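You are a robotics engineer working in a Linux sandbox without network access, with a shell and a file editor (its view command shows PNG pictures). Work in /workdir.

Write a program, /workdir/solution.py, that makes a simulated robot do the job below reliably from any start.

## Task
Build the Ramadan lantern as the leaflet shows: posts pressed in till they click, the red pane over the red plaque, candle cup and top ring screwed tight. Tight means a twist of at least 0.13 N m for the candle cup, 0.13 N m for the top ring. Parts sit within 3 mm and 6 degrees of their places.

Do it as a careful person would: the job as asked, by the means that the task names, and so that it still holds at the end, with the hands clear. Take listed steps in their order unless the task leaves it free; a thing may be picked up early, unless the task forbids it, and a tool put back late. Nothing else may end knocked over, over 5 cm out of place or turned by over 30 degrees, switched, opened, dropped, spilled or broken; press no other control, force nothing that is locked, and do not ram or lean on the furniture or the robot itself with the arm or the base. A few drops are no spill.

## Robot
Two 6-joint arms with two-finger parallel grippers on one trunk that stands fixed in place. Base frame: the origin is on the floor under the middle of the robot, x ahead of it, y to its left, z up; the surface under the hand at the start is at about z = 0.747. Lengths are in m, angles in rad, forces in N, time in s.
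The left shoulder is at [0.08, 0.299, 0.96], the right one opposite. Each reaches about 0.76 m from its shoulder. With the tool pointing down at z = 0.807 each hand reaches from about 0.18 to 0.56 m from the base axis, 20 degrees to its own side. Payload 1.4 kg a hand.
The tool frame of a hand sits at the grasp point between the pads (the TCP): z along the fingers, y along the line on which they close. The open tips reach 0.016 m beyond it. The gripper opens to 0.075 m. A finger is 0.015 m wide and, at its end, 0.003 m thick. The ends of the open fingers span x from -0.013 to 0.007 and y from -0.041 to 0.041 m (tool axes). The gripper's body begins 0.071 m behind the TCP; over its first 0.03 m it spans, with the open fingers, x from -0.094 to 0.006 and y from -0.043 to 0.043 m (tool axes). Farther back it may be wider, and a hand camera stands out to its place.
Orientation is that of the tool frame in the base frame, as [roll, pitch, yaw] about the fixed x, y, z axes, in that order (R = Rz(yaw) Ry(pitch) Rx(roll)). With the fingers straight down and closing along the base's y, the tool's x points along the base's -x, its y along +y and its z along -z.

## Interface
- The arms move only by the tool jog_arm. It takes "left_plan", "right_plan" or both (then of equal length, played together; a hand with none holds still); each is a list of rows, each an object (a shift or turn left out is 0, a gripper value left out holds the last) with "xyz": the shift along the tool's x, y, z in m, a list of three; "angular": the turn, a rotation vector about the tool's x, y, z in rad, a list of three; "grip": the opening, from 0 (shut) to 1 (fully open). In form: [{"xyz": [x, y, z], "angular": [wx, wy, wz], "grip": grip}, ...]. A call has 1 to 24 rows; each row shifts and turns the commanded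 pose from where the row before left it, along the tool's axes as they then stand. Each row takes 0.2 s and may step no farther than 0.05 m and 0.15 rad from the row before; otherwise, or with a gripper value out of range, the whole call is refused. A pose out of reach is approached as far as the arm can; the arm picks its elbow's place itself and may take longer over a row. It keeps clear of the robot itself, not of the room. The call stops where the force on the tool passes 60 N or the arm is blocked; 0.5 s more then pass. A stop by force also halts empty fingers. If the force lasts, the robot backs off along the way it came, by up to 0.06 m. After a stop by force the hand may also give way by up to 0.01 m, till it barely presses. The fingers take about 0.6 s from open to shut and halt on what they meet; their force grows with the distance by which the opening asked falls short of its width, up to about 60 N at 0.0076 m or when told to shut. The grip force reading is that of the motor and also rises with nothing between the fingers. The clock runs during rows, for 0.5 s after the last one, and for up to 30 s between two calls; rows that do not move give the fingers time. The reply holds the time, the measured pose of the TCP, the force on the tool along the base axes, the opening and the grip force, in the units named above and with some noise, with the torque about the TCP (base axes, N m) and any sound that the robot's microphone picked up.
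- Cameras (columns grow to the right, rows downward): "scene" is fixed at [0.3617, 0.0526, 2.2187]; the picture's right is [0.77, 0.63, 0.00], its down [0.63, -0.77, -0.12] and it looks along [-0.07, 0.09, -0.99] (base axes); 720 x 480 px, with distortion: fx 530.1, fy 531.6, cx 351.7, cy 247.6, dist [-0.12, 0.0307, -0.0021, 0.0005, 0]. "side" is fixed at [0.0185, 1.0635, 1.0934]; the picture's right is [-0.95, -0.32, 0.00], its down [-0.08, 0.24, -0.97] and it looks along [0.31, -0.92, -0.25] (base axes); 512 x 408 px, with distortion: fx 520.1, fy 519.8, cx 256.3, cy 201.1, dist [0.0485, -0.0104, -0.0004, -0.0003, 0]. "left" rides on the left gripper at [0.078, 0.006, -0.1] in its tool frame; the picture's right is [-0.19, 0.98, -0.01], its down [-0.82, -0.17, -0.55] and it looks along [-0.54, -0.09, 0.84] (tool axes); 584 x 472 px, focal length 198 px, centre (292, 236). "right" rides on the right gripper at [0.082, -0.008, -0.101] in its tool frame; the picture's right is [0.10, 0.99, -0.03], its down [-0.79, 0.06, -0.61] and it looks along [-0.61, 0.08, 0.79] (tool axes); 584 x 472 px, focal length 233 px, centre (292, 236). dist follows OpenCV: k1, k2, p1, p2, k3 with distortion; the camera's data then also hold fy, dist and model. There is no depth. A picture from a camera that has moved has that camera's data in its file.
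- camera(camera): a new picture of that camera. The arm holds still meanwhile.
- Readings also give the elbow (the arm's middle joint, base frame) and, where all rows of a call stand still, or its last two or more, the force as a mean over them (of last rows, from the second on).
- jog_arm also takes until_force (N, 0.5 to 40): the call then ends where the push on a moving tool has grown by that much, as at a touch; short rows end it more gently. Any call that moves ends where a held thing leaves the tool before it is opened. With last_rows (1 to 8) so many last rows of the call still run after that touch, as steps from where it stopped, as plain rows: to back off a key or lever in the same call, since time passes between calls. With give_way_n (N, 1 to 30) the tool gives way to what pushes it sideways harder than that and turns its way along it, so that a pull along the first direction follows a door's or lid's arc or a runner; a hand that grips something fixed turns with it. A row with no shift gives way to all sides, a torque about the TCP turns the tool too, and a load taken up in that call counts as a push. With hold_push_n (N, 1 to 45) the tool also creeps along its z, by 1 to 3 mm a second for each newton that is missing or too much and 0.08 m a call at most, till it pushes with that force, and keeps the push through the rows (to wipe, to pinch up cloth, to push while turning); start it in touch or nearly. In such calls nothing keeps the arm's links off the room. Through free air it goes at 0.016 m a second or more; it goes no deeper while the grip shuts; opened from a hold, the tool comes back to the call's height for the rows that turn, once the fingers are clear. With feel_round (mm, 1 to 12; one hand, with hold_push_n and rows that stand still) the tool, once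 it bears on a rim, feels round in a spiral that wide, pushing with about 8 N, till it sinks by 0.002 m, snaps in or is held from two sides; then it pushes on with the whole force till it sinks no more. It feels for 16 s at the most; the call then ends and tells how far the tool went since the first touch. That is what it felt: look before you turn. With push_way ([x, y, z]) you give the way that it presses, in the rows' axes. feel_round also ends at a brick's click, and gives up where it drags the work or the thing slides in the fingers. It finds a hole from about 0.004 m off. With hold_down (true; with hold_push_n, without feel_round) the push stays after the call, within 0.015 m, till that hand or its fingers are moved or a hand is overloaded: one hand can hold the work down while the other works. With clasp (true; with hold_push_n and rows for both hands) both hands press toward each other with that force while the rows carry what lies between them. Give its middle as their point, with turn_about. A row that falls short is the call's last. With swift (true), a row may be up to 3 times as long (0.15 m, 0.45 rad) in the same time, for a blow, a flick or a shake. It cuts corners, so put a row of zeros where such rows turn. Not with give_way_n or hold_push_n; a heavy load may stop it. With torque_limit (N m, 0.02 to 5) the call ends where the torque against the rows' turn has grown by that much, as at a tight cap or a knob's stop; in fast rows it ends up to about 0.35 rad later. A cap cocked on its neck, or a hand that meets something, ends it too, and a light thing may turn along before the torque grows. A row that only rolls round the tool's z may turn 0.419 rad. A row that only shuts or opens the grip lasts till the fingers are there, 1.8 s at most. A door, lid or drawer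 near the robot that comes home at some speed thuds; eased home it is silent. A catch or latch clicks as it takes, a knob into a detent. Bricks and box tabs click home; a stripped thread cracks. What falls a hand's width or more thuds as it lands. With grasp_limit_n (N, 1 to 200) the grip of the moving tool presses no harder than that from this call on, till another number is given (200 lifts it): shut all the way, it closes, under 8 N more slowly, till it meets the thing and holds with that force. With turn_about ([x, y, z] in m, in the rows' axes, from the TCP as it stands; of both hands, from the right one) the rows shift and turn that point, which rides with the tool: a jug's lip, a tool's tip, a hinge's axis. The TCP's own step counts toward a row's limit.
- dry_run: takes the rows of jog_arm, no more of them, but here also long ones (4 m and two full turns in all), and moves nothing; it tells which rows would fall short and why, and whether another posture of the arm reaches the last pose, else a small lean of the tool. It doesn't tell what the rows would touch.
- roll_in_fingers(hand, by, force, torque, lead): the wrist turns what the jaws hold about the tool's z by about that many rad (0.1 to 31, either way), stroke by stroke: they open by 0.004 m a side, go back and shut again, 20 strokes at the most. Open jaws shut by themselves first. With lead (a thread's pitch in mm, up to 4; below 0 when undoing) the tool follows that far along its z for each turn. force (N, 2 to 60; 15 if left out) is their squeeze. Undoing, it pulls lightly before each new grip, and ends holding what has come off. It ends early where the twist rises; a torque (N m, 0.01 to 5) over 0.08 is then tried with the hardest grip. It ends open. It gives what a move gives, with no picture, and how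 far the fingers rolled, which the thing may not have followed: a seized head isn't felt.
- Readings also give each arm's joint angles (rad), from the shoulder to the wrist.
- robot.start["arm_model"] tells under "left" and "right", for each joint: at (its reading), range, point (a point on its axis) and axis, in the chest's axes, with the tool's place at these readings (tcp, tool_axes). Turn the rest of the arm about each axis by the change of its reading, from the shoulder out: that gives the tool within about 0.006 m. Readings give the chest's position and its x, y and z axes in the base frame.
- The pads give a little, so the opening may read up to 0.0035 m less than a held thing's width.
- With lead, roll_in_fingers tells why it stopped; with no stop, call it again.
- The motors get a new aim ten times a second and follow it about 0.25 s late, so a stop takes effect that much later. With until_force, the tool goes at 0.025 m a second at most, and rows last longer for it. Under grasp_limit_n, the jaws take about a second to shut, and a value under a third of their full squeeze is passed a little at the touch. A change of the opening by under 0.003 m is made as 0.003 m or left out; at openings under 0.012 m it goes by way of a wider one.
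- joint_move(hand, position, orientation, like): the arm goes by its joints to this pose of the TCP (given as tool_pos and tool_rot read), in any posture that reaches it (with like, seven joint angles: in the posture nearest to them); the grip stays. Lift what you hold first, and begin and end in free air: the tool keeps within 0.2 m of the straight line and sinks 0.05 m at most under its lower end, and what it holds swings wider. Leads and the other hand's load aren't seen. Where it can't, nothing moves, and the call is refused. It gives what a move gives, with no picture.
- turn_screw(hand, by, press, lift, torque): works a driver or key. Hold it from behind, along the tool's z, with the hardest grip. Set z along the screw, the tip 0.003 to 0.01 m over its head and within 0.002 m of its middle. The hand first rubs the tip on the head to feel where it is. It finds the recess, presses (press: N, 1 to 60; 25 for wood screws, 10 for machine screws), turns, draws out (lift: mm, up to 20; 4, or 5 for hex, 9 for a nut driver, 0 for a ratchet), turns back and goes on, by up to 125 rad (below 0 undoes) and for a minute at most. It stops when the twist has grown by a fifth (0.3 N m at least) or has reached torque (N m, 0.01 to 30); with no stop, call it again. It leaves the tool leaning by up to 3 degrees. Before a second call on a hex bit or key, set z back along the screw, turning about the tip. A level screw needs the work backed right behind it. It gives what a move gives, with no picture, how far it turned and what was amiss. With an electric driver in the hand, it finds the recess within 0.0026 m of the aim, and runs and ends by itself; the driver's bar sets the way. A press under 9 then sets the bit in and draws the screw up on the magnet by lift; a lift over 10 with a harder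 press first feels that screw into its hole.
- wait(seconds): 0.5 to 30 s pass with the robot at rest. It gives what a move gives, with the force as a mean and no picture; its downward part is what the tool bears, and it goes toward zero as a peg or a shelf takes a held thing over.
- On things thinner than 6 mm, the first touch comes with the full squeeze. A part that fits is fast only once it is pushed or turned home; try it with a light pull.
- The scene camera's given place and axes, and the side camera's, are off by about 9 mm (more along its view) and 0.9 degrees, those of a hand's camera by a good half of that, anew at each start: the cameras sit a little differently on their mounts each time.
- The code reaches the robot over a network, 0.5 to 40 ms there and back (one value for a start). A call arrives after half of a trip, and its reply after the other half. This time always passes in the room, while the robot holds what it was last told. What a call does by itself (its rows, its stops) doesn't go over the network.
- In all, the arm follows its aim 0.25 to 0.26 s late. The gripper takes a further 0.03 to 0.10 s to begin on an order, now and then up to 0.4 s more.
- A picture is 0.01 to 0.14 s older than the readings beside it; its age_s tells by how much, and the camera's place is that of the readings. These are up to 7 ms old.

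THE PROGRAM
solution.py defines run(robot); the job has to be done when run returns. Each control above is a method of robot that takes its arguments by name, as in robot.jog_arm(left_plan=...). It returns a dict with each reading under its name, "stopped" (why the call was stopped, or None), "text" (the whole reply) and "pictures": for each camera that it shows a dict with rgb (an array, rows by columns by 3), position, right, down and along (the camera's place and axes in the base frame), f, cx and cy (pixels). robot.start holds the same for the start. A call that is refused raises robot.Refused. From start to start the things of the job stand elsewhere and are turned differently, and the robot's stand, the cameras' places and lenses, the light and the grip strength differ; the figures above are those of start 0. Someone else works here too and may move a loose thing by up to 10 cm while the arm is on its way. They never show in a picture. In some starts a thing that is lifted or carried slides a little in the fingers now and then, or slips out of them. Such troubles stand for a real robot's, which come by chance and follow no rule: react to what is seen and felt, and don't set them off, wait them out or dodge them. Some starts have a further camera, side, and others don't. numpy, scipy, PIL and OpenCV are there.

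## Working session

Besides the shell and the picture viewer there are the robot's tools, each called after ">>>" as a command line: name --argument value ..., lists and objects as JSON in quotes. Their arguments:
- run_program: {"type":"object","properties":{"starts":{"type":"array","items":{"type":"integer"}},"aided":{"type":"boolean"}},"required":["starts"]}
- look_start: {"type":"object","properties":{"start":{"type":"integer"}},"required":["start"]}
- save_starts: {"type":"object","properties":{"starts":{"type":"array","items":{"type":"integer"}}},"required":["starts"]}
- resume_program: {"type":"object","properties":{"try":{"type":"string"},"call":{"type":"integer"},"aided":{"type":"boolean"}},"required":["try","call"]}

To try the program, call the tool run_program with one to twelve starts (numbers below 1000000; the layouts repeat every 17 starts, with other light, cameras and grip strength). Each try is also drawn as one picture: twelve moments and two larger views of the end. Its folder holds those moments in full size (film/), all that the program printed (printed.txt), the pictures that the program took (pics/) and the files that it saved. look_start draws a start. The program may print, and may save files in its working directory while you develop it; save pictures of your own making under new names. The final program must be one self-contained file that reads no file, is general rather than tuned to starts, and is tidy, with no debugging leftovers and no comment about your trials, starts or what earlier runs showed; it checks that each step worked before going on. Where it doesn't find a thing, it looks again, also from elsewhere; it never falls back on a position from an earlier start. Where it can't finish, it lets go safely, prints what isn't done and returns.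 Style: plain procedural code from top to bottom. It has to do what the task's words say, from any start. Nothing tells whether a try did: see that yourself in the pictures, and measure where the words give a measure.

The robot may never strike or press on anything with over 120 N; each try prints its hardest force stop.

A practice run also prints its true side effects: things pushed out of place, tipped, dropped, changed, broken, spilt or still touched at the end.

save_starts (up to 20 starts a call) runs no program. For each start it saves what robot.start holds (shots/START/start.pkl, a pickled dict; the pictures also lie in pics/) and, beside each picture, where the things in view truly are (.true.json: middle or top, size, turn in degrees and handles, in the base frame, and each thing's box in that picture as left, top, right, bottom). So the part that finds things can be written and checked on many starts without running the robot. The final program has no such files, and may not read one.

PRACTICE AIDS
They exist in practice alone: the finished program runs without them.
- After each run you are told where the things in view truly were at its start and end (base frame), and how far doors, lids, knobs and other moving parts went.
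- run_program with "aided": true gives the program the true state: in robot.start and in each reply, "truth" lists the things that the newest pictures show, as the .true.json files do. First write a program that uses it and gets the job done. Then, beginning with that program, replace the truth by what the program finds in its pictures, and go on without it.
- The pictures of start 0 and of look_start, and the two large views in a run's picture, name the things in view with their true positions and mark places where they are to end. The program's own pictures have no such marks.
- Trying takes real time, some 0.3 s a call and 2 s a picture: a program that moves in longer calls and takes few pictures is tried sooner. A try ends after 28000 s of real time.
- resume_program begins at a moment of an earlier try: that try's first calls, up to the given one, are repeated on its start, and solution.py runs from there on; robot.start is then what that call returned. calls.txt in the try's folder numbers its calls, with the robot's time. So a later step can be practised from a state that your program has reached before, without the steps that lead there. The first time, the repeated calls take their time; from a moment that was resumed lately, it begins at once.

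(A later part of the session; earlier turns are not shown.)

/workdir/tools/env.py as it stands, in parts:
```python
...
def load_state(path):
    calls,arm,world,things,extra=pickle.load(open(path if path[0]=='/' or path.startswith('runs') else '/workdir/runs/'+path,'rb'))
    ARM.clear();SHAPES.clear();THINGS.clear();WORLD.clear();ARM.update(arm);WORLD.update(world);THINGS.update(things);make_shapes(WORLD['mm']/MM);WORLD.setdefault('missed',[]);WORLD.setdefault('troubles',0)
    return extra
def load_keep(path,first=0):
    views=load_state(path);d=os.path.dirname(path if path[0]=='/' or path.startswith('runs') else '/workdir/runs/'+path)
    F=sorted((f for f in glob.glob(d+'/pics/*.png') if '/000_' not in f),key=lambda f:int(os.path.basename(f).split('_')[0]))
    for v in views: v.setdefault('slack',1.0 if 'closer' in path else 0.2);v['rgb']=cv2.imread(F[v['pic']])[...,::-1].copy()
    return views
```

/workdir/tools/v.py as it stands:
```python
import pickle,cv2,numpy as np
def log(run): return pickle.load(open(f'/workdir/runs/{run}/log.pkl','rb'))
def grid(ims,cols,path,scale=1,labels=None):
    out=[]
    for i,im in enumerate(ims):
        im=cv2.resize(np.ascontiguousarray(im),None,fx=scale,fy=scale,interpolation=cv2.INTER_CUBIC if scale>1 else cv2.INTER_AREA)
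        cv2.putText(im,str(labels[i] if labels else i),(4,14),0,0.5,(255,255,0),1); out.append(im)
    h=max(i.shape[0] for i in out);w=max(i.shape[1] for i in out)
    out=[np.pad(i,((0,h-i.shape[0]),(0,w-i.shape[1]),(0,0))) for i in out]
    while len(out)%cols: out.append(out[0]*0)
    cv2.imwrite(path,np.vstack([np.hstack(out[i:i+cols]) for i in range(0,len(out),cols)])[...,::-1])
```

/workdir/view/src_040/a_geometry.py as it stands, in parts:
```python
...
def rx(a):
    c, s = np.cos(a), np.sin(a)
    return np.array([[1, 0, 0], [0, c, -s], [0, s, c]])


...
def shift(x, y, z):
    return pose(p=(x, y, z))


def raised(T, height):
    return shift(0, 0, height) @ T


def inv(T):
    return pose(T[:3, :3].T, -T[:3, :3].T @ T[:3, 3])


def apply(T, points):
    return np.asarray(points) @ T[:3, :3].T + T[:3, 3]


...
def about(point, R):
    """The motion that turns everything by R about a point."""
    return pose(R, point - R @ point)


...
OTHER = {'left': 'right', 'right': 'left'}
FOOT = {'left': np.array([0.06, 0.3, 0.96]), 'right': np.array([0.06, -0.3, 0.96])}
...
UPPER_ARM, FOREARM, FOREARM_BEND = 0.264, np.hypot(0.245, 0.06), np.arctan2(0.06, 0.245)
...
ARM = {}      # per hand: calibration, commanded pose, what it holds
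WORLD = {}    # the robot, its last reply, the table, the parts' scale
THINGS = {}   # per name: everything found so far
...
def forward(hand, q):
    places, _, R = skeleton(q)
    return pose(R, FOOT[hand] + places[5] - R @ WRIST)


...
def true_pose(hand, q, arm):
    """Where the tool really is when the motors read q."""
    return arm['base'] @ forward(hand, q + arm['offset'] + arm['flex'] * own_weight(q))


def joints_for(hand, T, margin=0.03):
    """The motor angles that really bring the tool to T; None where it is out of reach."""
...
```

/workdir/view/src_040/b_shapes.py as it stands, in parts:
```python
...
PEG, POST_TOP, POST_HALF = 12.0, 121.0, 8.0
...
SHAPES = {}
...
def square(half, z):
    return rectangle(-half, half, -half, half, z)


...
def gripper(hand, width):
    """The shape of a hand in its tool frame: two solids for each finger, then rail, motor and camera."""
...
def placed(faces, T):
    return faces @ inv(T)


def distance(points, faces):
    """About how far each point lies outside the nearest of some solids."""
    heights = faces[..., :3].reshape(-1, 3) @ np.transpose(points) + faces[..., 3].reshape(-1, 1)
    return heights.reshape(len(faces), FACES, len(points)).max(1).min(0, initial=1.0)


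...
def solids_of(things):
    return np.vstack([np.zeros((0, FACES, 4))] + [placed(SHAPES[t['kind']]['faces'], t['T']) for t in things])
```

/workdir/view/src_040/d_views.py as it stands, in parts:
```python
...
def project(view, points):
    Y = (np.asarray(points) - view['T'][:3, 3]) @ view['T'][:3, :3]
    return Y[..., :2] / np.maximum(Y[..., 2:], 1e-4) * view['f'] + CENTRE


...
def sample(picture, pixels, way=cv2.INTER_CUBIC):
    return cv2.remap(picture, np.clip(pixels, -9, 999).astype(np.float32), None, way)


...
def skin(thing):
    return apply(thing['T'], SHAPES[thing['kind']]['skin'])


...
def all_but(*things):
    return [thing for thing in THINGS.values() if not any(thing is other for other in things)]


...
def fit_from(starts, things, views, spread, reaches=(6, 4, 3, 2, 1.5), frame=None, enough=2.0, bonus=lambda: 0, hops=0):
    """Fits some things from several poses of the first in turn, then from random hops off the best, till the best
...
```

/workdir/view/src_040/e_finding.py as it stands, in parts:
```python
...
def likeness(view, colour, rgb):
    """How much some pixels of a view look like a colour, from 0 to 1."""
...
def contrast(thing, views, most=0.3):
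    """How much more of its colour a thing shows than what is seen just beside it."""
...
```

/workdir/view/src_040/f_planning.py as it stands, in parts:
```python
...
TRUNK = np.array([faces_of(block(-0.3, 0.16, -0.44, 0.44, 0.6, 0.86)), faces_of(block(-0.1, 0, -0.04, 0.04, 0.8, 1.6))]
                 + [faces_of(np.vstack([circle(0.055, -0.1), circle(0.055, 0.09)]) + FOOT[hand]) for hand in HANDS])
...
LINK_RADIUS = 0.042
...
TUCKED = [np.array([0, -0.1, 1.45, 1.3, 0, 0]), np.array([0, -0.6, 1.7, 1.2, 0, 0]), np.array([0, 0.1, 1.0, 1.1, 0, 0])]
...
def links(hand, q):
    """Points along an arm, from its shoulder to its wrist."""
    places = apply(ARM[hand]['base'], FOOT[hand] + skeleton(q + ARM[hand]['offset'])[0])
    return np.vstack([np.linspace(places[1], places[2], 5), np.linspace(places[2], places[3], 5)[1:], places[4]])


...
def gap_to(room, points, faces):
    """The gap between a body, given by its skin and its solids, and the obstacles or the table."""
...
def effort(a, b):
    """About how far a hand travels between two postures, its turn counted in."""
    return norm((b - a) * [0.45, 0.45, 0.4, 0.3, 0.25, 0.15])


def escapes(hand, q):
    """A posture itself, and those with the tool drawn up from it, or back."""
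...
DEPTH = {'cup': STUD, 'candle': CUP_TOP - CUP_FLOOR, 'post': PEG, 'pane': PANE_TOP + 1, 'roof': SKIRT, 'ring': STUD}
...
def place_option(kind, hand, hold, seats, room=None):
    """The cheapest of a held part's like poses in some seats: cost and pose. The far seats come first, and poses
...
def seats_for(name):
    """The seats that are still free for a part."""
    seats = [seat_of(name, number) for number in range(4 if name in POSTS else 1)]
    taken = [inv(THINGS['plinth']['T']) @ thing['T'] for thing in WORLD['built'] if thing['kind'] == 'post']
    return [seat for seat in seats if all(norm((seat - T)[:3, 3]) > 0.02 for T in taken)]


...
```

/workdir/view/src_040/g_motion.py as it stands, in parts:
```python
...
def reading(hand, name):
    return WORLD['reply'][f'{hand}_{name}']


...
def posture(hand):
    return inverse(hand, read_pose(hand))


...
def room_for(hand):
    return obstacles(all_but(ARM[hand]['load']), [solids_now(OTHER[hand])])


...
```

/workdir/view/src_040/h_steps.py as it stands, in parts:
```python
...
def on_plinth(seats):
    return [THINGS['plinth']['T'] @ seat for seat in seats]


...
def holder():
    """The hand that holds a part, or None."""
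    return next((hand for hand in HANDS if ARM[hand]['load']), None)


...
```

```bash
cd /workdir && cat tools/show.py; ls runs/040_start109/ | grep -i "closerpost\|search\|pregrasp" ; T="post 1" python3 tools/show.py 040_start109 0462_closer 0465_pregrasp
```

```text
exec(open('/workdir/tools/env.py').read())
ims=[]
for pat in sys.argv[2:]:
  for f in sorted(glob.glob(f'runs/{sys.argv[1]}*/keep_*{pat}*.pkl')):
    views=load_keep(f);L=[a['load'] for a in ARM.values() if a['load']]
    if os.environ.get('T'): L=[THINGS[n] for n in os.environ['T'].split(',')]
    if os.environ.get('B') or not L: L=L+WORLD['built']
    ims+=[draw(v,L,size=int(os.environ.get('S',380)),pad=int(os.environ.get('P',14))) for v in views]
grid(ims,int(os.environ.get('C',4)),'view/a.png')
keep_0097_pregrasp.pkl
keep_0277_pregrasp.pkl
keep_0315_closerpost4.pkl
keep_0318_pregrasp.pkl
keep_0365_closerpost3.pkl
keep_0368_pregrasp.pkl
keep_0415_closerpost1.pkl
keep_0418_pregrasp.pkl
keep_0443_closerpost1.pkl
keep_0456_searchpost1.pkl
keep_0462_closerpost1.pkl
keep_0465_pregrasp.pkl
```

```bash
cd /workdir && T="post 1" P=90 S=520 C=2 python3 tools/show.py 040_start109 0462_closer 0465_pregrasp; grep -n "post 1\|corner post" runs/040_start109/printed.txt | head; sed -n '/^def resting/,/^def places_by_rim/p' src/e_finding.py | head -40; sed -n '/^def fit(/,$p' src/d_views.py
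```

```text
2:Trouble: the post 1 has slipped out.
3:Trouble: the post 1 doesn't click.
4:Trouble: the post 1 doesn't click.
5:Trouble: the post 1 doesn't click.
6:Trouble: the post 1 doesn't click.
7:Trouble: the post 1 doesn't click.
9:RuntimeError: the post 1 doesn't click
def resting(kind, R):
    """The pose of a part that is turned by R and rests on a level top, with its middle over the origin."""
    thing = {'kind': kind, 'T': pose(R)}
    return pose(R, [*-middle(thing)[:2], -skin(thing)[:, 2].min()])


def best_cells(values, count):
    return np.column_stack(np.unravel_index(np.argsort(-values.ravel())[:count], values.shape))


def look_up(grid, cells, offsets):
    strides = np.array(grid.strides) // grid.itemsize
    return grid.ravel().take((cells @ strides[-2:])[:, None] + offsets.round().astype(int) @ strides, mode='clip')


def best_places(kind, patch, cells, poses, scores):
    """The poses that score best, each at a place of its own that no known thing takes up."""
    taken, left, places = solids_of(THINGS.values()), np.max(scores, axis=0), []
    while left.max() > 0 and len(places) < 4:
        i = left.argmax()
        rest = poses[np.argmax([row[i] for row in scores])]
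        thing = {'kind': kind, 'T': patch[0] @ shift(*cells[i] * CELL, 0) @ rest}
        left[norm(cells - cells[i]) * CELL < 0.018] = 0
        if (distance([middle(thing) + 0.01 * UP], taken)[0] > 0.008
                and (distance(skin(thing), taken) < -0.002).mean() < 0.04
                and distance([middle(thing)], WORLD['furniture'])[0] > -0.004):
            places.append(thing['T'])
    return places


def places_by_body(kind, rests, patch, volume):
    """Where a part would be full of its colour and the space round it not."""
    poses, scores, cells, root = [], [], None, np.sqrt(volume)
    for R in rests:
        rest = {'kind': kind, 'T': resting(kind, R)}
        cloud = np.random.default_rng(0).uniform(skin(rest).min(0) - 0.02, skin(rest).max(0) + 0.02, (30000, 3))
        cloud = cloud[cloud[:, 2] > 0.12 * skin(rest)[:, 2].max()]
        gap = distance(cloud, solids_of([rest]))
        inside, around = cloud[(gap < 0) & (gap > -0.008)][:90], cloud[(gap > 0.006) & (gap < 0.016)][:130]
        if cells is None:
def fit(things, views, spread, reaches=(3, 2, 1.5), frame=None, growth=1e-6):
    """Moves some things together till their edges meet those in the views. The spread tells how far they may
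    shift (mm) and turn (degrees) along the frame's axes. Returns the share of their edges that was met, and
    how much larger than their shapes they seem."""
    frame = pose(p=middle(things[0])) if frame is None else frame
    spread = np.r_[spread * UNITS, growth, [v['slack'] for v in views for _ in 'xy']]
    views, blockers = [dict(view) for view in views], [in_the_way(view, all_but(*things)) for view in views]
    moved, size = np.zeros(len(spread)), len(spread)
    for reach in reaches:
        J, offsets, weights = [np.zeros((0, size))], [], []
        for n, view in enumerate(views):
            seen = edges_near(view, things, reach, blockers[n])
            if seen:
                points, offset, strength, by_place, across = seen
                arm, by_place = apply(inv(frame), points), by_place @ frame[:3, :3]
                J.append(np.zeros((len(points), size)))
                J[-1][:, :7] = np.c_[by_place, np.cross(arm, by_place), (arm * by_place).sum(1)]
                J[-1][:, 7 + 2 * n:9 + 2 * n] = across
                offsets.extend(offset)
                weights.extend(strength)
        J, offsets, weights, step = np.vstack(J), np.array(offsets), np.array(weights), np.zeros(size)
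        for scale in reach * np.array([1, 0.6, 0.4, 0.3, 0.3]):
            trust = weights / (1 + ((offsets - J @ step) / (1.5 * scale)) ** 2) ** 2 / 0.6 ** 2
            step = np.linalg.solve((J.T * trust) @ J + np.diag(spread ** -2.0),
                                   J.T @ (trust * offsets) - moved / spread ** 2)
        moved += step * (np.arange(size) != 6)
        for view, (x, y) in zip(views, step[7:].reshape(-1, 2)):
            view['T'] = view['T'] @ pose(rotmat([y / view['f'], -x / view['f'], 0]))
        for thing in things:
            thing['T'] = frame @ nudge(step) @ inv(frame) @ thing['T']
        frame = frame @ shift(*step[:3])
    return (weights * (np.abs(offsets - J @ step) < 0.7)).sum() / (len(weights) + 10), step[6]


def move_to(things, T):
    """Moves some things together, so that the first gets a pose."""
    motion = T @ inv(things[0]['T'])
    for thing in things:
        thing['T'] = motion @ thing['T']
        thing['T'][:3, :3] = rotmat(rotvec(thing['T'][:3, :3]))


def fit_from(starts, things, views, spread, reaches=(6, 4, 3, 2, 1.5), frame=None, enough=2.0, bonus=lambda: 0, hops=0):
    """Fits some things from several poses of the first in turn, then from random hops off the best, till the best
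    fit, with its bonus, is good enough, and keeps that."""
    best, rng = (-np.inf, None), np.random.default_rng(WORLD['troubles'])
    for tries in range(len(starts) + hops):
        move_to(things, starts[tries] if tries < len(starts) else best[1])
        if tries >= len(starts):
            pivot = pose(p=middle(things[0])) if frame is None else frame
            move_to(things, pivot @ nudge(rng.normal(0, spread) * UNITS * rng.uniform(0.3, 1.2)) @ inv(pivot) @ best[1])
        score = fit(things, views, spread, reaches, frame)[0] + bonus()
        best = max(best, (score, things[0]['T']), key=lambda pair: pair[0])
        if best[0] > enough - 0.012 * min(tries, 10):
            break
    move_to(things, best[1])
    WORLD['fits'] = tries  # DEV
    return best[0]
```

View /workdir/view/a.png

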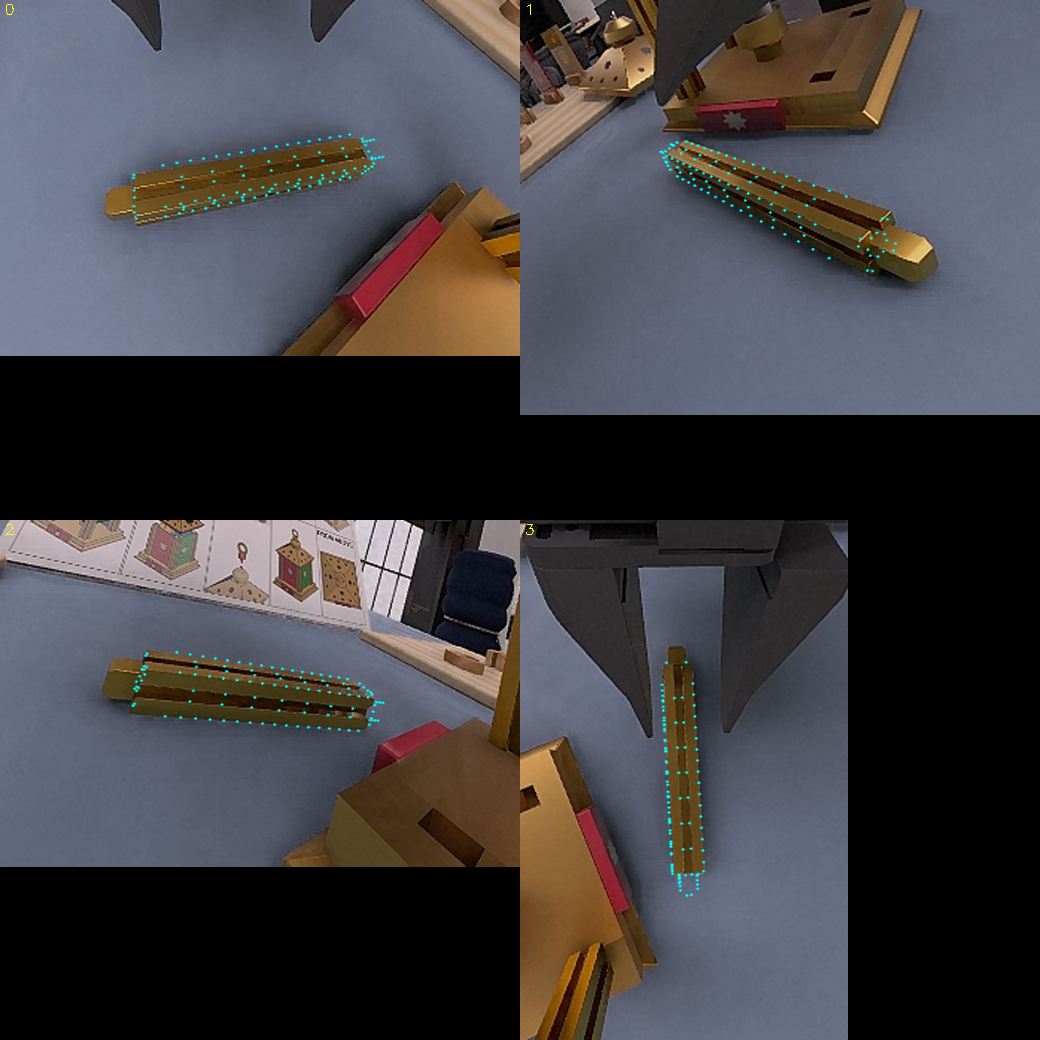

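```bash
cd /workdir && cat > tools/w1.py <<'E'
exec(open('/workdir/tools/env.py').read())
ims=[]
for f in sorted(glob.glob('runs/*/keep_*closerpost*.pkl')):
    try: views=load_keep(f)
    except Exception as e: continue
    name='post '+f[-5]; t=THINGS[name]
    if t['T'][2,2]>0.7: continue
    mm=WORLD['mm']; out=[]
    T0=t['T']
    for flip in (0,1):
        t['T']=T0@about(np.array([0,0,(PEG+POST_TOP)/2*mm]),rx(np.pi*flip))
        s=fit_from([t['T']@shift(0,0,k*0.002) for k in (-1,0,1)],[t],views,(3,3,3,3,3,3),(3,2,1.5))
        pts=apply(t['T'],np.vstack([square(2,z) for z in (3,6)])*mm)
        L=[likeness(v,'brass',sample(v['rgb'],project(v,pts)[None])).mean() for v in views]
        out.append((round(s,3),round(contrast(t,views,1),3),np.round(L,2)))
    print(f,*out)
E
python3 tools/w1.py; sed -n '/^def edges_near/,/^def fit(/p' src/d_views.py
```

```text
runs/035_start43/keep_0452_closerpost3.pkl (np.float64(0.766), np.float64(0.616), array([0.56, 0.57, 0.53], dtype=float32)) (np.float64(0.737), np.float64(0.54), array([0.  , 0.  , 0.07], dtype=float32))
runs/035_start43/keep_0525_closerpost2.pkl (np.float64(0.566), np.float64(0.311), array([0.19, 0.33, 0.43], dtype=float32)) (np.float64(0.62), np.float64(0.274), array([0.55, 0.  , 0.38], dtype=float32))
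runs/035_start43/keep_0579_closerpost2.pkl (np.float64(0.607), np.float64(0.309), array([0.49, 0.83, 0.59], dtype=float32)) (np.float64(0.622), np.float64(0.295), array([0.07, 0.  , 0.  ], dtype=float32))
runs/035_start43/keep_0595_closerpost2.pkl (np.float64(0.42), np.float64(-0.135), array([0.22, 0.  , 0.  ], dtype=float32)) (np.float64(0.468), np.float64(-0.104), array([0.02, 0.  , 0.  ], dtype=float32))
runs/035_start43/keep_0613_closerpost2.pkl (np.float64(0.479), np.float64(0.48), array([0.65, 0.88, 0.61], dtype=float32)) (np.float64(0.422), np.float64(0.441), array([0.01, 0.  , 0.  ], dtype=float32))
runs/037_start79/keep_0545_closerpost2.pkl (np.float64(0.753), np.float64(0.748), array([0.72, 0.99, 0.95], dtype=float32)) (np.float64(0.737), np.float64(0.673), array([0.  , 0.  , 0.05], dtype=float32))
runs/037_start79/keep_0552_closerpost2.pkl (np.float64(0.631), np.float64(0.574), array([0.23, 0.82, 0.65], dtype=float32)) (np.float64(0.708), np.float64(0.51), array([0.  , 0.  , 0.03], dtype=float32))
runs/037_start79/keep_0558_closerpost2.pkl (np.float64(0.867), np.float64(0.682), array([0.86, 0.98, 0.68], dtype=float32)) (np.float64(0.826), np.float64(0.633), array([0.  , 0.06, 0.  ], dtype=float32))
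runs/037_start79/keep_0564_closerpost2.pkl (np.float64(0.767), np.float64(0.683), array([0.68, 0.93, 0.94], dtype=float32)) (np.float64(0.636), np.float64(0.628), array([0.  , 0.01, 0.  ], dtype=float32))
runs/037_start79/keep_0571_closerpost2.pkl (np.float64(0.707), np.float64(0.632), array([0.76, 0.9 , 0.87], dtype=float32)) (np.float64(0.658), np.float64(0.584), array([0., 0., 0.], dtype=float32))
runs/038_start79/keep_0552_closerpost2.pkl (np.float64(0.185), np.float64(0.106), array([0., 0., 0.], dtype=float32)) (np.float64(0.224), np.float64(0.111), array([0.  , 0.  , 0.42], dtype=float32))
runs/038_start79/keep_0560_closerpost2.pkl (np.float64(0.152), np.float64(-0.056), array([0., 0., 0.], dtype=float32)) (np.float64(0.135), np.float64(-0.028), array([0.01, 0.21, 0.  ], dtype=float32))
runs/040_start102/keep_0354_closerpost3.pkl (np.float64(0.129), np.float64(0.003), array([0., 0., 0.], dtype=float32)) (np.float64(0.112), np.float64(0.056), array([0.74, 0.  , 0.  ], dtype=float32))
runs/040_start102/keep_0374_closerpost3.pkl (np.float64(0.734), np.float64(0.85), array([0.88, 0.92, 0.98], dtype=float32)) (np.float64(0.656), np.float64(0.779), array([0., 0., 0.], dtype=float32))
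runs/040_start106/keep_0513_closerpost4.pkl (np.float64(0.693), np.float64(0.607), array([0.73, 0.8 , 0.31], dtype=float32)) (np.float64(0.663), np.float64(0.586), array([0.  , 0.4 , 0.18], dtype=float32))
runs/040_start106/keep_0664_closerpost4.pkl (np.float64(0.622), np.float64(0.563), array([0.67, 0.6 , 0.94], dtype=float32)) (np.float64(0.656), np.float64(0.544), array([0. , 0.5, 0. ], dtype=float32))
runs/040_start106/keep_0823_closerpost2.pkl (np.float64(0.766), np.float64(0.607), array([0.88, 0.9 , 0.14], dtype=float32)) (np.float64(0.71), np.float64(0.54), array([0.31, 0.09, 0.  ], dtype=float32))
runs/040_start109/keep_0462_closerpost1.pkl (np.float64(0.723), np.float64(0.592), array([0.  , 0.13, 0.22], dtype=float32)) (np.float64(0.729), np.float64(0.65), array([0.89, 0.59, 0.72], dtype=float32))
def edges_near(view, things, reach, blockers):
    """Looks across each visible mark for an edge: the marks' places, their offsets in pixels, the edges'
    strength, and how the offsets change with the marks' places and with a shift of the picture.
    Very near marks are measured in coarser pixels."""
    eye, marks = view['T'][:3, 3], []
    for thing in things:
        own = outline(thing['kind'], apply(inv(thing['T']), eye))
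        marks.append(np.c_[apply(thing['T'], own[:, :3]), own[:, 3:] @ thing['T'][:3, :3].T])
    marks = np.vstack(marks)
    marks = marks[in_frame(project(view, marks[:, :3]), reach + 3) & ~hidden(marks[:, :3], eye, solids_of(things))]
    marks = marks[~hidden(marks[:, :3], eye, blockers)]
    if len(marks) < 4:
        return None
    points, pixels = marks[:, :3], project(view, marks[:, :3])
    along = unit(project(view, points + 1e-4 * marks[:, 3:]) - pixels)
    across, steps = along[:, ::-1] * [-1, 1], np.arange(-reach - 1, reach + 1.01, 0.5)
    depth = ((points - eye) @ view['T'][:3, 2])[:, None]
    zoom = np.maximum(1, 0.11 / depth)
    cuts = pixels[:, None] + steps[:, None] * (zoom * across)[:, None]
    light = np.array([sample(view['rgb'], cuts + k * (zoom * along)[:, None]) + 4.0 for k in (-1, 0, 1)]) ** 2.2
    rows = 7.3 * light / light.mean((0, 2), keepdims=True) ** 0.773
    profile = rows.mean(0)
    slope = norm(profile[:, 2:] - profile[:, :-2])
    clean = slope[:, 1:-1] - norm(rows[2] - rows[0])[:, 2:-2] / 2
    peak = (slope[:, 1:-1] >= slope[:, :-2]) & (slope[:, 1:-1] > slope[:, 2:])
    i, k = np.arange(len(points)), (peak * np.clip(clean, 0, 25) * np.exp(-0.7 * (steps[2:-2] / reach) ** 2)).argmax(1)
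    a, b, c = slope[i, k], slope[i, k + 1], slope[i, k + 2]
    offset = steps[k + 2] + 0.25 * np.clip((a - c) / np.minimum(a - 2 * b + c, -1e-6), -1, 1)
    by_place = np.c_[across * view['f'], -(across * (pixels - CENTRE)).sum(1)] @ view['T'][:3, :3].T
    return points, offset, peak[i, k] * np.clip((clean[i, k] - 2.5) / 8, 0, 1), by_place / depth / zoom, across / zoom


def fit(things, views, spread, reaches=(3, 2, 1.5), frame=None, growth=1e-6):
```

```bash
cd /workdir && for s in 106; do n=$(grep -n "Trouble" runs/040_start$s/log.txt | sed -n 2p | cut -d: -f1); echo "=== $s"; sed -n "$((n-6)),\$p" runs/040_start$s/log.txt | grep -v "^  File\|^    \|^Traceback\|^$\|^During\|lantern \|press" | cut -c1-420 | head -90; done
```

```text
=== 106
#404 pregrasp 1.026 0.3 [0.28 0.29 0.63]
#410 gripped 0.015 F [-0.07 -0.01  0.33] M [-0.02, -0.01, 0.0] w 0.014
#417 == overpost 3: sim 657s real 1317s cpu 151s pics 103
#419    held 1 0.784 [  0.28   1.61 -15.01] [ 0.21 -0.14  0.08]
Trouble: the post 3 has slid in the jaws.
#419 == trouble419: sim 657s real 1325s cpu 156s pics 105
#426 == overpost 3: sim 681s real 1363s cpu 157s pics 106
#428    held 1 0.93 [-0.06 -1.2   0.38] [-0.03  0.04 -0.21]
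#433    held 0 0.897 [0.03 0.17 0.67] [-0.12 -0.09  0.12]
#433    at [ 0.39 -0.57  6.71]
#435    tap [-0.62  0.68 -0.47] F [-1.9 -0.8  9. ] M [-0.04, 0.03, -0.01] w 0.014
#437    held 0 0.903 [ 0.28  0.43 -0.39] [ 0.07  0.03 -0.01]
#437    seen [-0.43  1.13 -0.1 ]
#440    held 0 0.94 [-0.13 -0.53  0.6 ] [-0.17 -0.07 -0.01]
#440    at [ 0.49 -0.77  3.51]
#444    tap [-0.22  0.96 -1.15] F [ 0.8  0.6 15.3] M [-0.02, 0.03, -0.06] w 0.014
#446    held 0 0.894 [ 0.03 -0.16 -0.66] [-0.1   0.06  0.07]
#446    seen [-0.79  1.64 -0.14]
#449    held 1 0.903 [0.12 0.29 0.22] [ 0.37 -0.04 -0.  ]
#449    at [0.43 0.99 1.44]
#455    tap [-0.41 -0.88 -3.74] F [ 0.  -0.2  1.3] M [-0.03, 0.05, -0.02] w 0.014
#457    held 0 0.901 [ 0.13 -0.06  0.3 ] [ 0.03 -0.06  0.05]
#457    seen [-0.15 -0.82 -2.92]
#458    down [ 0.07 -0.51  2.51] F [-2.7 -0.1  3.1] M [0.0, -0.01, -0.03] w 0.014
#460    >> {'heard': 'snap'}
#465 seated post 3 1.133 [ 0.37 -0.59  0.98] [-0.11 -0.47 -1.48]
#465    TRUE []
#465 == post 3: sim 710s real 1431s cpu 163s pics 122
#476 closer post 4 1.145 [ 0.39 -0.25  0.07] [ 0.12 -0.1  -2.93]
#476 option 0.182 left 15.0 [ 0.  0. 90.]
#479 pregrasp 1.124 0.3 [0.53 0.5  0.34]
#485 gripped 0.015 F [0.1  0.34 1.81] M [-0.03, -0.02, -0.04] w 0.014
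#487    >> {'stopped': 'stopped in row 5 (left hand): the held thing left the tool; the commanded pose is now the measured one', 'stopped in row 5 (left hand)': 'the held thing left the tool; the commanded pose is now the measured one'}
Trouble: the post 4 has slipped out.
#487 == trouble487: sim 751s real 1483s cpu 171s pics 126
#494 closer post 4 0.412 [10.18 -1.63 14.99] [-0.23  0.5  73.02]
#507    try post 4 [283.39 433.85 815.02] 0.281 0.149
#507    try post 4 [140.95 495.92 771.67] 0.865 0.3
#507    try post 4 [167.25 460.36 800.51] 0.153 0.058
#513 closer post 4 0.968 [0.13 1.2  2.66] [ 8.12 -4.31 -1.18]
#513 option 8.065 left 74.231 [ 0.    5.1  43.44]
#517 pregrasp 0.839 0.3 [-0.19 -1.24 -0.02]
#523 gripped 0.015 F [ 0.58 -0.44  0.38] M [-0.04, 0.06, 0.0] w 0.014
#525 handover left [ 0.    0.   84.99] [ 0.92  0.   -0.39]
#533    held 1 0.813 [-0.5   1.05 -6.1 ] [-0.25  0.51  0.03]
Trouble: no free way for the right arm.
#534 == trouble534: sim 881s real 1743s cpu 229s pics 142
#535 handover left [-0.    0.   84.99] [ 0.    0.92 -0.39]
#546    held 1 0.958 [ 0.43 -0.02  4.  ] [-0.97 -0.37 -0.06]
#558 gripped 0.015 F [-0.94 -1.12  1.21] M [0.0, 0.08, 0.04] w 0.014
#565 == overpost 4: sim 957s real 1904s cpu 250s pics 146
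#567    held 1 0.759 [-0.01  3.75 -0.37] [ 3.62  0.47 -0.22]
Trouble: the right hand can't reach that far.
#567 == trouble567: sim 957s real 1921s cpu 255s pics 148
#568    returns 5
#568 handover right [-0.    0.   39.66] [ 0.98 -0.    0.2 ]
#576    held 1 0.748 [ 1.87 -3.9   1.53] [-1.5  -0.79  0.42]
#587      home [-0.6   0.17  0.56] [-1.6, 0.9, 0.0]
#589 gripped 0.015 F [4.09 0.82 0.93] M [-0.01, -0.09, -0.04] w 0.014
#592 handover left [-0.    0.   84.99] [ 0.    0.92 -0.39]
#603    held 1 0.883 [-0.21  0.08  3.41] [0.02 3.71 0.06]
#615 gripped 0.015 F [-4.15 -2.5   1.41] M [0.0, -0.04, 0.08] w 0.014
#622 == overpost 4: sim 1096s real 2191s cpu 298s pics 155
#624    held 1 0.719 [ -0.6    2.34 -16.83] [-3.38  0.32 -0.25]
Trouble: the post 4 has slid in the jaws.
#624 == trouble624: sim 1096s real 2201s cpu 306s pics 157
#627    >> {'stopped': 'stopped in row 8 (right hand): the held thing left the tool; the commanded pose is now the measured one', 'stopped in row 8 (right hand)': 'the held thing left the tool; the commanded pose is now the measured one'}
Trouble: the post 4 has slipped out.
#627 == trouble627: sim 1110s real 2219s cpu 306s pics 157
#639 seated post 4 0.323 [11.06  3.66 -6.8 ] [-0.44  0.04 90.  ]
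#646 closer post 4 0.396 [-10.83   4.06  -4.14] [ 0.38 -3.3   0.42]
#658    try post 4 [184.76 547.42 815.85] 0.822 0.3
#658    try post 4 [247.46 331.49 751.82] 0.993 0.3
#664 closer post 4 0.857 [ 2.83  4.76 -4.38] [ 2.49  2.46 -0.25]
#664 option 4.074 left 73.293 [ 1.12  4.95 91.52]
#668 pregrasp 0.892 0.3 [ 0.94 -0.52  0.22]
#674 gripped 0.015 F [-0.09  0.2   3.84] M [0.15, 0.02, -0.04] w 0.014
#682 == overpost 4: sim 1256s real 2458s cpu 351s pics 174
#684    held 1 0.812 [-0.88  3.32 -6.35] [-0.13  0.46 -0.14]
#687    held 0 0.867 [ 0.03  0.08 -0.63] [0.29 0.02 0.11]
#687    at [-1.09  1.42  3.93]
#693      home [ 0.97 -0.23 -0.15] [0.0, 0.2, -0.7]
#695    tap [-0.1  -0.72 -4.83] F [ 0.1 -0.3  1.3] M [-0.01, 0.03, 0.01] w 0.014
#697    held 0 0.897 [ 0.21  0.54 -0.42] [-0.62 -0.05 -0.07]
#697    seen [ 0.25 -0.64 -5.23]
#698    down [ 0.24 -0.9   2.62] F [-0.6 -1.8  0.8] M [-0.02, 0.01, 0.06] w 0.014
#702    >> {'heard': 'snap'}
#707 seated post 4 1.081 [ 0.39 -0.74  0.51] [ 0.05  0.2  -0.3 ]
#707    TRUE []
#707 == post 4: sim 1281s real 2516s cpu 360s pics 182
```

```bash
cd /workdir && sed -n '/== post 4/,$p' runs/040_start106/log.txt | grep -v "^    \|^Traceback\|^$\|^During\|lantern \|press\|held 0" | cut -c1-700 | tail -48; ls runs/040_start106/*state_tr*
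```

```text
#787 == trouble787: sim 1402s real 2703s cpu 379s pics 199
#796 seated post 2 0.332 [ 3.28 -1.41 -1.08] [-0.13 -2.45  0.06]
#803 closer post 2 0.279 [ 14.09 -21.45   2.61] [-0.81 -0.87 73.83]
#817    try post 2 [315.04 514.05 816.33] 0.285 0.079
#817    try post 2 [355.81 504.41 764.53] 0.812 0.3
#817    try post 2 [226.27 608.19 814.9 ] 0.117 -0.007
#817    try post 2 [359.53 504.07 763.85] 0.72 0.3
#817    try post 2 [341.47 468.13 816.11] 0.219 0.088
#823 closer post 2 1.065 [ 4.22 -0.14  0.31] [ 1.95  3.72 -0.54]
#823 option 6.271 left 131.178 [ 0.07  2.44 87.87]
#826 pregrasp 0.949 0.3 [ 0.41  0.13 -1.03]
#831 gripped 0.015 F [-1.6  -1.41  0.94] M [0.01, -0.06, -0.01] w 0.014
#833    returns 5
#833 handover left [-0.   -4.08 41.87] [ 0.    0.88 -0.48]
#841    held 1 0.969 [-0.76  1.46 -1.06] [-1.68  0.4  -0.11]
#853 gripped 0.015 F [-1.41 -1.89  1.11] M [-0.13, -0.09, 0.09] w 0.014
#856 handover right [ 0.   -0.   84.99] [-0.57  0.   -0.82]
#865    held 1 0.821 [-0.28 -2.47 -1.91] [ 0.5  -0.05 -0.3 ]
#867    >> {'the left forearm leant on something, up to 5 N': ''}
#868    >> {'left hand out of reach, approached as far as the arm can': 'row 1 (row 1: the arm would meet the other arm; short by 0.011 m and 0.105 rad)', 'the left forearm leant on something, up to 8 N': ''}
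Trouble: out of reach.
#868 == trouble868: sim 1588s real 2957s cpu 421s pics 221
#869    >> {'the right forearm leant on something, up to 8 N': ''}
#869 handover right [ 0.    0.   84.99] [-0.   -0.57 -0.82]
#870    >> {'the right forearm leant on something, up to 8 N': ''}
#879    held 1 0.629 [0.03 5.71 2.98] [0.37 0.24 0.38]
#887 gripped 0.015 F [-0.42  1.33  0.66] M [0.11, -0.07, -0.09] w 0.015
Trouble: no free way for the left arm.
#890 == trouble890: sim 1640s real 3054s cpu 438s pics 224
Trouble: no free way for the left arm.
#890 == trouble890: sim 1640s real 3056s cpu 439s pics 224
Trouble: no free way for the left arm.
#890 == trouble890: sim 1640s real 3059s cpu 442s pics 224
Trouble: no free way for the left arm.
  File "solution.py", line 2186, in persist
  File "solution.py", line 2208, in mount
  File "solution.py", line 2045, in put_on
  File "solution.py", line 1937, in bring
  File "solution.py", line 1566, in travel
  File "solution.py", line 1444, in require
RuntimeError: no free way for the left arm
  File "solution.py", line 2288, in run
  File "solution.py", line 2238, in run
  File "solution.py", line 2226, in build
  File "solution.py", line 2191, in persist
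  File "solution.py", line 2266, in checkpoint
KeyError: 'too many troubles'
#890 == end: sim 1640s real 3062s cpu 445s pics 224
runs/040_start106/state_trouble104.pkl
runs/040_start106/state_trouble419.pkl
runs/040_start106/state_trouble487.pkl
runs/040_start106/state_trouble534.pkl
runs/040_start106/state_trouble567.pkl
runs/040_start106/state_trouble624.pkl
runs/040_start106/state_trouble627.pkl
runs/040_start106/state_trouble787.pkl
runs/040_start106/state_trouble868.pkl
runs/040_start106/state_trouble890.pkl
```

```bash
cd /workdir && cat > tools/w2.py <<'E'
exec(open('/workdir/tools/env.py').read())
load_state(sys.argv[1])
hand=holder(); thing=ARM[hand]['load']
print(hand,thing['name'],thing['hold'].round(3), WORLD.keys())
seats=on_plinth(seats_for(thing['name']))
cost,T=place_option(thing['kind'],hand,thing['hold'],seats,room_for(hand))
print('cost',cost)
goal=joints_for(hand, raised(T @ inv(thing['hold']), DEPTH[thing['kind']] * WORLD['mm'] + 0.02))
start=posture(hand); room=room_for(hand); w=reading(hand,'width')
def parts(q):
    T, shape = true_pose(hand, q, ARM[hand]), gripper(hand, w)
    faces = placed(shape['faces'], T)
    carried = {'kind': thing['kind'], 'T': T @ thing['hold']}
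    return np.array([gap_to(room, apply(T, shape['fingers']), faces[[0, 2]]), gap_to(room, apply(T, shape['body']), np.delete(faces, [0, 2], 0)), distance(links(hand, q)[3:], room['faces']).min() - LINK_RADIUS, distance(apply(forward(hand, q), np.vstack(shape['solids'])), TRUNK).min(), gap_to(room, skin(carried), solids_of([carried]))])*1000
print('start',start,parts(start)); print('goal',goal,parts(goal), FOREARM_BEND)
print('other',posture(OTHER[hand]))
for q in escapes(hand,start)[1:]: print(' es',q,parts(q))
for q in escapes(hand,goal)[1:]:
    print(' eg',q,parts(q))
    for u in np.linspace(goal,q,8): print('     ',round(effort(u,goal),3),parts(u))
E
python3 tools/w2.py runs/040_start102/state_trouble420.pkl; python3 tools/w2.py $(ls runs/040_start106/state_trouble8* | tail -1)
```

```text
left post 3 [[-0.   -0.97  0.26 -0.02]
 [-1.    0.    0.    0.  ]
 [-0.   -0.26 -0.97  0.09]
 [ 0.    0.    0.    1.  ]] dict_keys(['reply', 'errors', 'table', 'furniture', 'built', 'missed', 'troubles', 'mm', 'fits', 'panes', 'done'])
cost 0.18406261490548478
start [ 0.58 -0.95  2.56  0.55 -0.89 -0.96] [40.   32.65 28.72 32.43 40.  ]
goal [-0.38  0.62  1.48  1.22 -0.16 -0.53] [ 35.08  40.    37.39 134.98  20.  ] 0.2401710078601731
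other [-0.7  -0.11  1.46  1.3  -0.01  0.01]
 es [ 0.58 -0.76  2.03  0.9  -0.88 -0.97] [ 40.    40.    21.13 102.78  40.  ]
 es [ 0.91 -0.9   2.42  1.   -1.11 -0.54] [40.   32.45 39.12 27.65 40.  ]
 eg [-0.38  0.58  1.37  1.37 -0.16 -0.52] [ 40.    40.    34.52 175.    26.91]
      0.0 [ 35.08  40.    37.39 134.98  20.  ]
      0.009 [ 36.39  40.    36.59 140.64  21.65]
      0.018 [ 40.    40.    35.8  146.33  21.84]
      0.027 [ 40.    40.    35.   152.03  21.94]
      0.036 [ 40.    40.    34.2  157.75  23.09]
      0.045 [ 40.    40.    33.46 163.49  25.19]
      0.053 [ 40.    40.    33.99 169.24  25.03]
      0.062 [ 40.    40.    34.52 175.    26.91]
 eg [-0.37  0.62  1.31  1.38 -0.16 -0.51] [ 40.    40.    38.15 173.56  32.84]
      0.0 [ 35.08  40.    37.39 134.98  20.  ]
      0.012 [ 37.34  40.    37.5  140.41  23.16]
      0.023 [ 40.    40.    37.61 145.86  24.61]
      0.035 [ 40.    40.    37.72 151.35  25.23]
      0.046 [ 40.    40.    37.82 156.87  26.5 ]
      0.058 [ 40.    40.    37.93 162.41  28.02]
      0.07 [ 40.    40.    38.04 167.97  31.  ]
      0.081 [ 40.    40.    38.15 173.56  32.84]
left post 2 [[ 0.    0.82 -0.57  0.05]
 [ 1.   -0.    0.   -0.  ]
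 [-0.   -0.57 -0.82  0.08]
 [ 0.    0.    0.    1.  ]] dict_keys(['reply', 'errors', 'table', 'furniture', 'built', 'missed', 'troubles', 'mm', 'fits', 'panes', 'done'])
cost 0.20476653408985757
start [ 0.18 -0.95  2.63  0.3  -0.94  1.26] [40.   40.   30.38 46.67 40.  ]
goal [ 0.35  0.08  2.19  0.45  0.42 -0.74] [ 33.92  40.    65.98 111.98  20.  ] 0.2401710078601731
other [-0.7  -0.09  1.45  1.3  -0.    0.01]
 es [ 0.18 -0.78  2.1   0.66 -0.94  1.26] [ 40.    40.    27.02 118.85  40.  ]
 es [ 0.49 -0.96  2.52  0.7  -1.21  1.58] [40.   40.   38.32 54.11 40.  ]
 eg [ 0.35 -0.01  1.79  0.94  0.42 -0.74] [ 40.    40.    66.21 159.11  40.  ]
      0.0 [ 33.92  40.    65.98 111.98  20.  ]
      0.031 [ 40.    40.    66.12 115.49  22.1 ]
      0.063 [ 40.    40.    66.23 117.92  26.49]
      0.094 [ 40.    40.    66.3  119.24  26.98]
      0.126 [ 40.    40.    66.33 127.91  28.76]
      0.157 [ 40.    40.    66.33 134.52  40.  ]
      0.189 [ 40.    40.    66.29 152.14  40.  ]
      0.22 [ 40.    40.    66.21 159.11  40.  ]
 eg [ 0.16 -0.16  2.    0.97  0.5  -0.94] [ 40.    40.    63.2  134.34  15.37]
      0.0 [ 33.92  40.    65.98 111.98  20.  ]
      0.032 [ 40.    40.    66.27 111.41  16.72]
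      0.064 [ 40.    40.    66.33 109.72  16.42]
      0.096 [ 40.    40.    66.16 106.89  15.3 ]
      0.128 [ 40.    40.    65.77 116.53  17.86]
      0.16 [ 40.    40.    65.14 120.64  16.52]
      0.192 [ 40.    40.    64.28 133.34   9.36]
      0.224 [ 40.    40.    63.2  134.34  15.37]
```

```bash
cd /workdir && cat >> tools/w2.py <<'E'
print('----')
for q in escapes(hand,start):
    L=links(hand,q)
    D=np.array([distance(L,f[None]) for f in room['faces']])
    i,j=np.unravel_index(D[:,3:].argmin(),D[:,3:].shape); print(q,i,j+3,L[j+3],len(WORLD['furniture']),len(room['faces']))
print([(t['name'],len(SHAPES[t['kind']]['faces'])) for t in all_but(thing)])
for tk in TUCKED:
    top=start+(tk-start)*[0,1,1,1,1,0]
    print([parts(u).min().round() for u in np.linspace(start,top,12)], parts(top))
print(THINGS['leaflet']['T'], FOOT)
E
python3 tools/w2.py runs/040_start102/state_trouble420.pkl | sed -n '/----/,$p'; python3 tools/w2.py $(ls runs/040_start106/state_trouble8* | tail -1) | sed -n '/----/,$p'; cat src/a_geometry.py | sed -n '/def skeleton/,$p'
```

```text
----
[ 0.58 -0.95  2.56  0.55 -0.89 -0.96] 2 9 [0.15 0.36 1.11] 7 62
[ 0.58 -0.76  2.03  0.9  -0.88 -0.97] 2 3 [-0.04  0.23  1.1 ] 7 62
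[ 0.91 -0.9   2.42  1.   -1.11 -0.54] 2 3 [-0.02  0.19  1.08] 7 62
[('leaflet', 1), ('plinth', 4), ('roof', 8), ('post 1', 2), ('post 2', 2), ('post 4', 2), ('red', 1), ('green', 1), ('blue', 1), ('yellow', 1), ('candle', 1), ('cup', 2), ('ring', 10)]
[np.float64(29.0), np.float64(36.0), np.float64(26.0), np.float64(16.0), np.float64(26.0), np.float64(34.0), np.float64(40.0), np.float64(40.0), np.float64(40.0), np.float64(40.0), np.float64(40.0), np.float64(40.0)] [ 40.    40.    65.04 152.93  40.  ]
[np.float64(29.0), np.float64(40.0), np.float64(38.0), np.float64(34.0), np.float64(30.0), np.float64(25.0), np.float64(21.0), np.float64(16.0), np.float64(19.0), np.float64(23.0), np.float64(27.0), np.float64(31.0)] [ 40.    40.    30.56 120.61  40.  ]
[np.float64(29.0), np.float64(34.0), np.float64(21.0), np.float64(23.0), np.float64(34.0), np.float64(40.0), np.float64(40.0), np.float64(40.0), np.float64(40.0), np.float64(40.0), np.float64(40.0), np.float64(40.0)] [ 40.    40.    65.42 229.31  40.  ]
[[ 0.06  1.    0.    0.5 ]
 [-1.    0.06 -0.    0.19]
 [-0.   -0.    1.    0.75]
 [ 0.    0.    0.    1.  ]] {'left': array([0.06, 0.3 , 0.96]), 'right': array([ 0.06, -0.3 ,  0.96])}
----
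[ 0.18 -0.95  2.63  0.3  -0.94  1.26] 2 9 [0.17 0.32 1.11] 7 62
[ 0.18 -0.78  2.1   0.66 -0.94  1.26] 2 3 [-0.06  0.28  1.09] 7 62
[ 0.49 -0.96  2.52  0.7  -1.21  1.58] 2 9 [0.15 0.35 1.12] 7 62
[('leaflet', 1), ('plinth', 4), ('roof', 8), ('post 1', 2), ('post 3', 2), ('red', 1), ('green', 1), ('blue', 1), ('yellow', 1), ('candle', 1), ('ring', 10), ('cup', 2), ('post 4', 2)]
[np.float64(30.0), np.float64(39.0), np.float64(29.0), np.float64(18.0), np.float64(24.0), np.float64(33.0), np.float64(40.0), np.float64(40.0), np.float64(40.0), np.float64(40.0), np.float64(40.0), np.float64(40.0)] [ 40.    40.    64.87 187.12  40.  ]
[np.float64(30.0), np.float64(37.0), np.float64(40.0), np.float64(37.0), np.float64(33.0), np.float64(29.0), np.float64(24.0), np.float64(20.0), np.float64(17.0), np.float64(22.0), np.float64(25.0), np.float64(29.0)] [ 40.    40.    29.27 125.96  40.  ]
[np.float64(30.0), np.float64(37.0), np.float64(24.0), np.float64(21.0), np.float64(33.0), np.float64(40.0), np.float64(40.0), np.float64(40.0), np.float64(40.0), np.float64(40.0), np.float64(40.0), np.float64(40.0)] [ 40.    40.    65.74 264.68  40.  ]
[[ 0.78  0.63  0.    0.53]
 [-0.63  0.78  0.    0.53]
 [-0.   -0.    1.    0.75]
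 [ 0.    0.    0.    1.  ]] {'left': array([0.06, 0.3 , 0.96]), 'right': array([ 0.06, -0.3 ,  0.96])}
def skeleton(q):
    """Places and axes of the six joints, seen from the arm's foot, and the tool's axes."""
    R = rz(q[0])
    shoulder, hinge = R[:, 0] * 0.02, R[:, 1]
    R = R @ ry(q[1])
    elbow = shoulder + R[:, 2] * UPPER_ARM
    R = R @ ry(q[2] - QUARTER)
    knuckle = elbow + R @ [0.245, 0, 0.06]
    R = R @ ry(q[3])
    wrist = knuckle + R[:, 0] * 0.074
    tool = R @ rz(q[4]) @ rx(q[5]) @ TOOL_AXES
    places = np.array([shoulder, shoulder, elbow, knuckle, wrist, wrist])
    return places, np.array([UP, hinge, hinge, hinge, R[:, 2], tool[:, 2]]), tool


def forward(hand, q):
    places, _, R = skeleton(q)
    return pose(R, FOOT[hand] + places[5] - R @ WRIST)


def inverse(hand, T):
    """Joint angles for a tool pose, whatever their limits; None beyond the arm's length."""
    w = apply(T, WRIST) - FOOT[hand]
    M = rz(-bearing(w)) @ T[:3, :3] @ TOOL_AXES.T
    pitch = np.arctan2(-M[2, 0], M[0, 0])
    out, up = np.hypot(w[0], w[1]) - 0.02 - 0.074 * np.cos(pitch), w[2] + 0.074 * np.sin(pitch)
    c = (out ** 2 + up ** 2 - UPPER_ARM ** 2 - FOREARM ** 2) / (2 * UPPER_ARM * FOREARM)
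    if abs(c) > 1:
        return None
    lean = np.arctan2(out, up) - np.arctan2(FOREARM * np.sqrt(1 - c * c), UPPER_ARM + FOREARM * c)
    elbow = np.arccos(c) + FOREARM_BEND
    return np.array([bearing(w), lean, elbow, pitch - lean - elbow + QUARTER,
                     np.arcsin(np.clip(M[1, 0], -1, 1)), np.arctan2(-M[1, 2], M[1, 1])])


def own_weight(q):
    """The torque that the arm's weight puts on each joint."""
    places, axes, _ = skeleton(q)
    middles = np.vstack([(places[:4] + places[1:5]) / 2, places[5] + 0.02 * axes[5], places[5] + 0.08 * axes[5]])
    beyond = np.triu(np.ones((6, 6))) * LINK_MASS
    levers = beyond @ middles - beyond.sum(1)[:, None] * places
    return 9.81 * (levers[:, 0] * axes[:, 1] - levers[:, 1] * axes[:, 0])


def true_pose(hand, q, arm):
    """Where the tool really is when the motors read q."""
    return arm['base'] @ forward(hand, q + arm['offset'] + arm['flex'] * own_weight(q))


def joints_for(hand, T, margin=0.03):
    """The motor angles that really bring the tool to T; None where it is out of reach."""
    arm = ARM[hand]
    q = inverse(hand, inv(arm['base']) @ T)
    if q is None:
        return None
    q = q - arm['offset']
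    q = q - arm['flex'] * own_weight(q - arm['flex'] * own_weight(q))
    within = np.all(q > Q_LOW + margin) and np.all(q < Q_HIGH - margin) and q[2] > FOREARM_BEND + 0.2 + margin
    return q if within else None


def pointing(heading, tilt=0.0, roll=0.0):
    """Tool axes: fingers down, leaning by tilt toward the heading, then rolled."""
    return rz(heading) @ ry(QUARTER - tilt) @ rx(roll) @ TOOL_AXES
```

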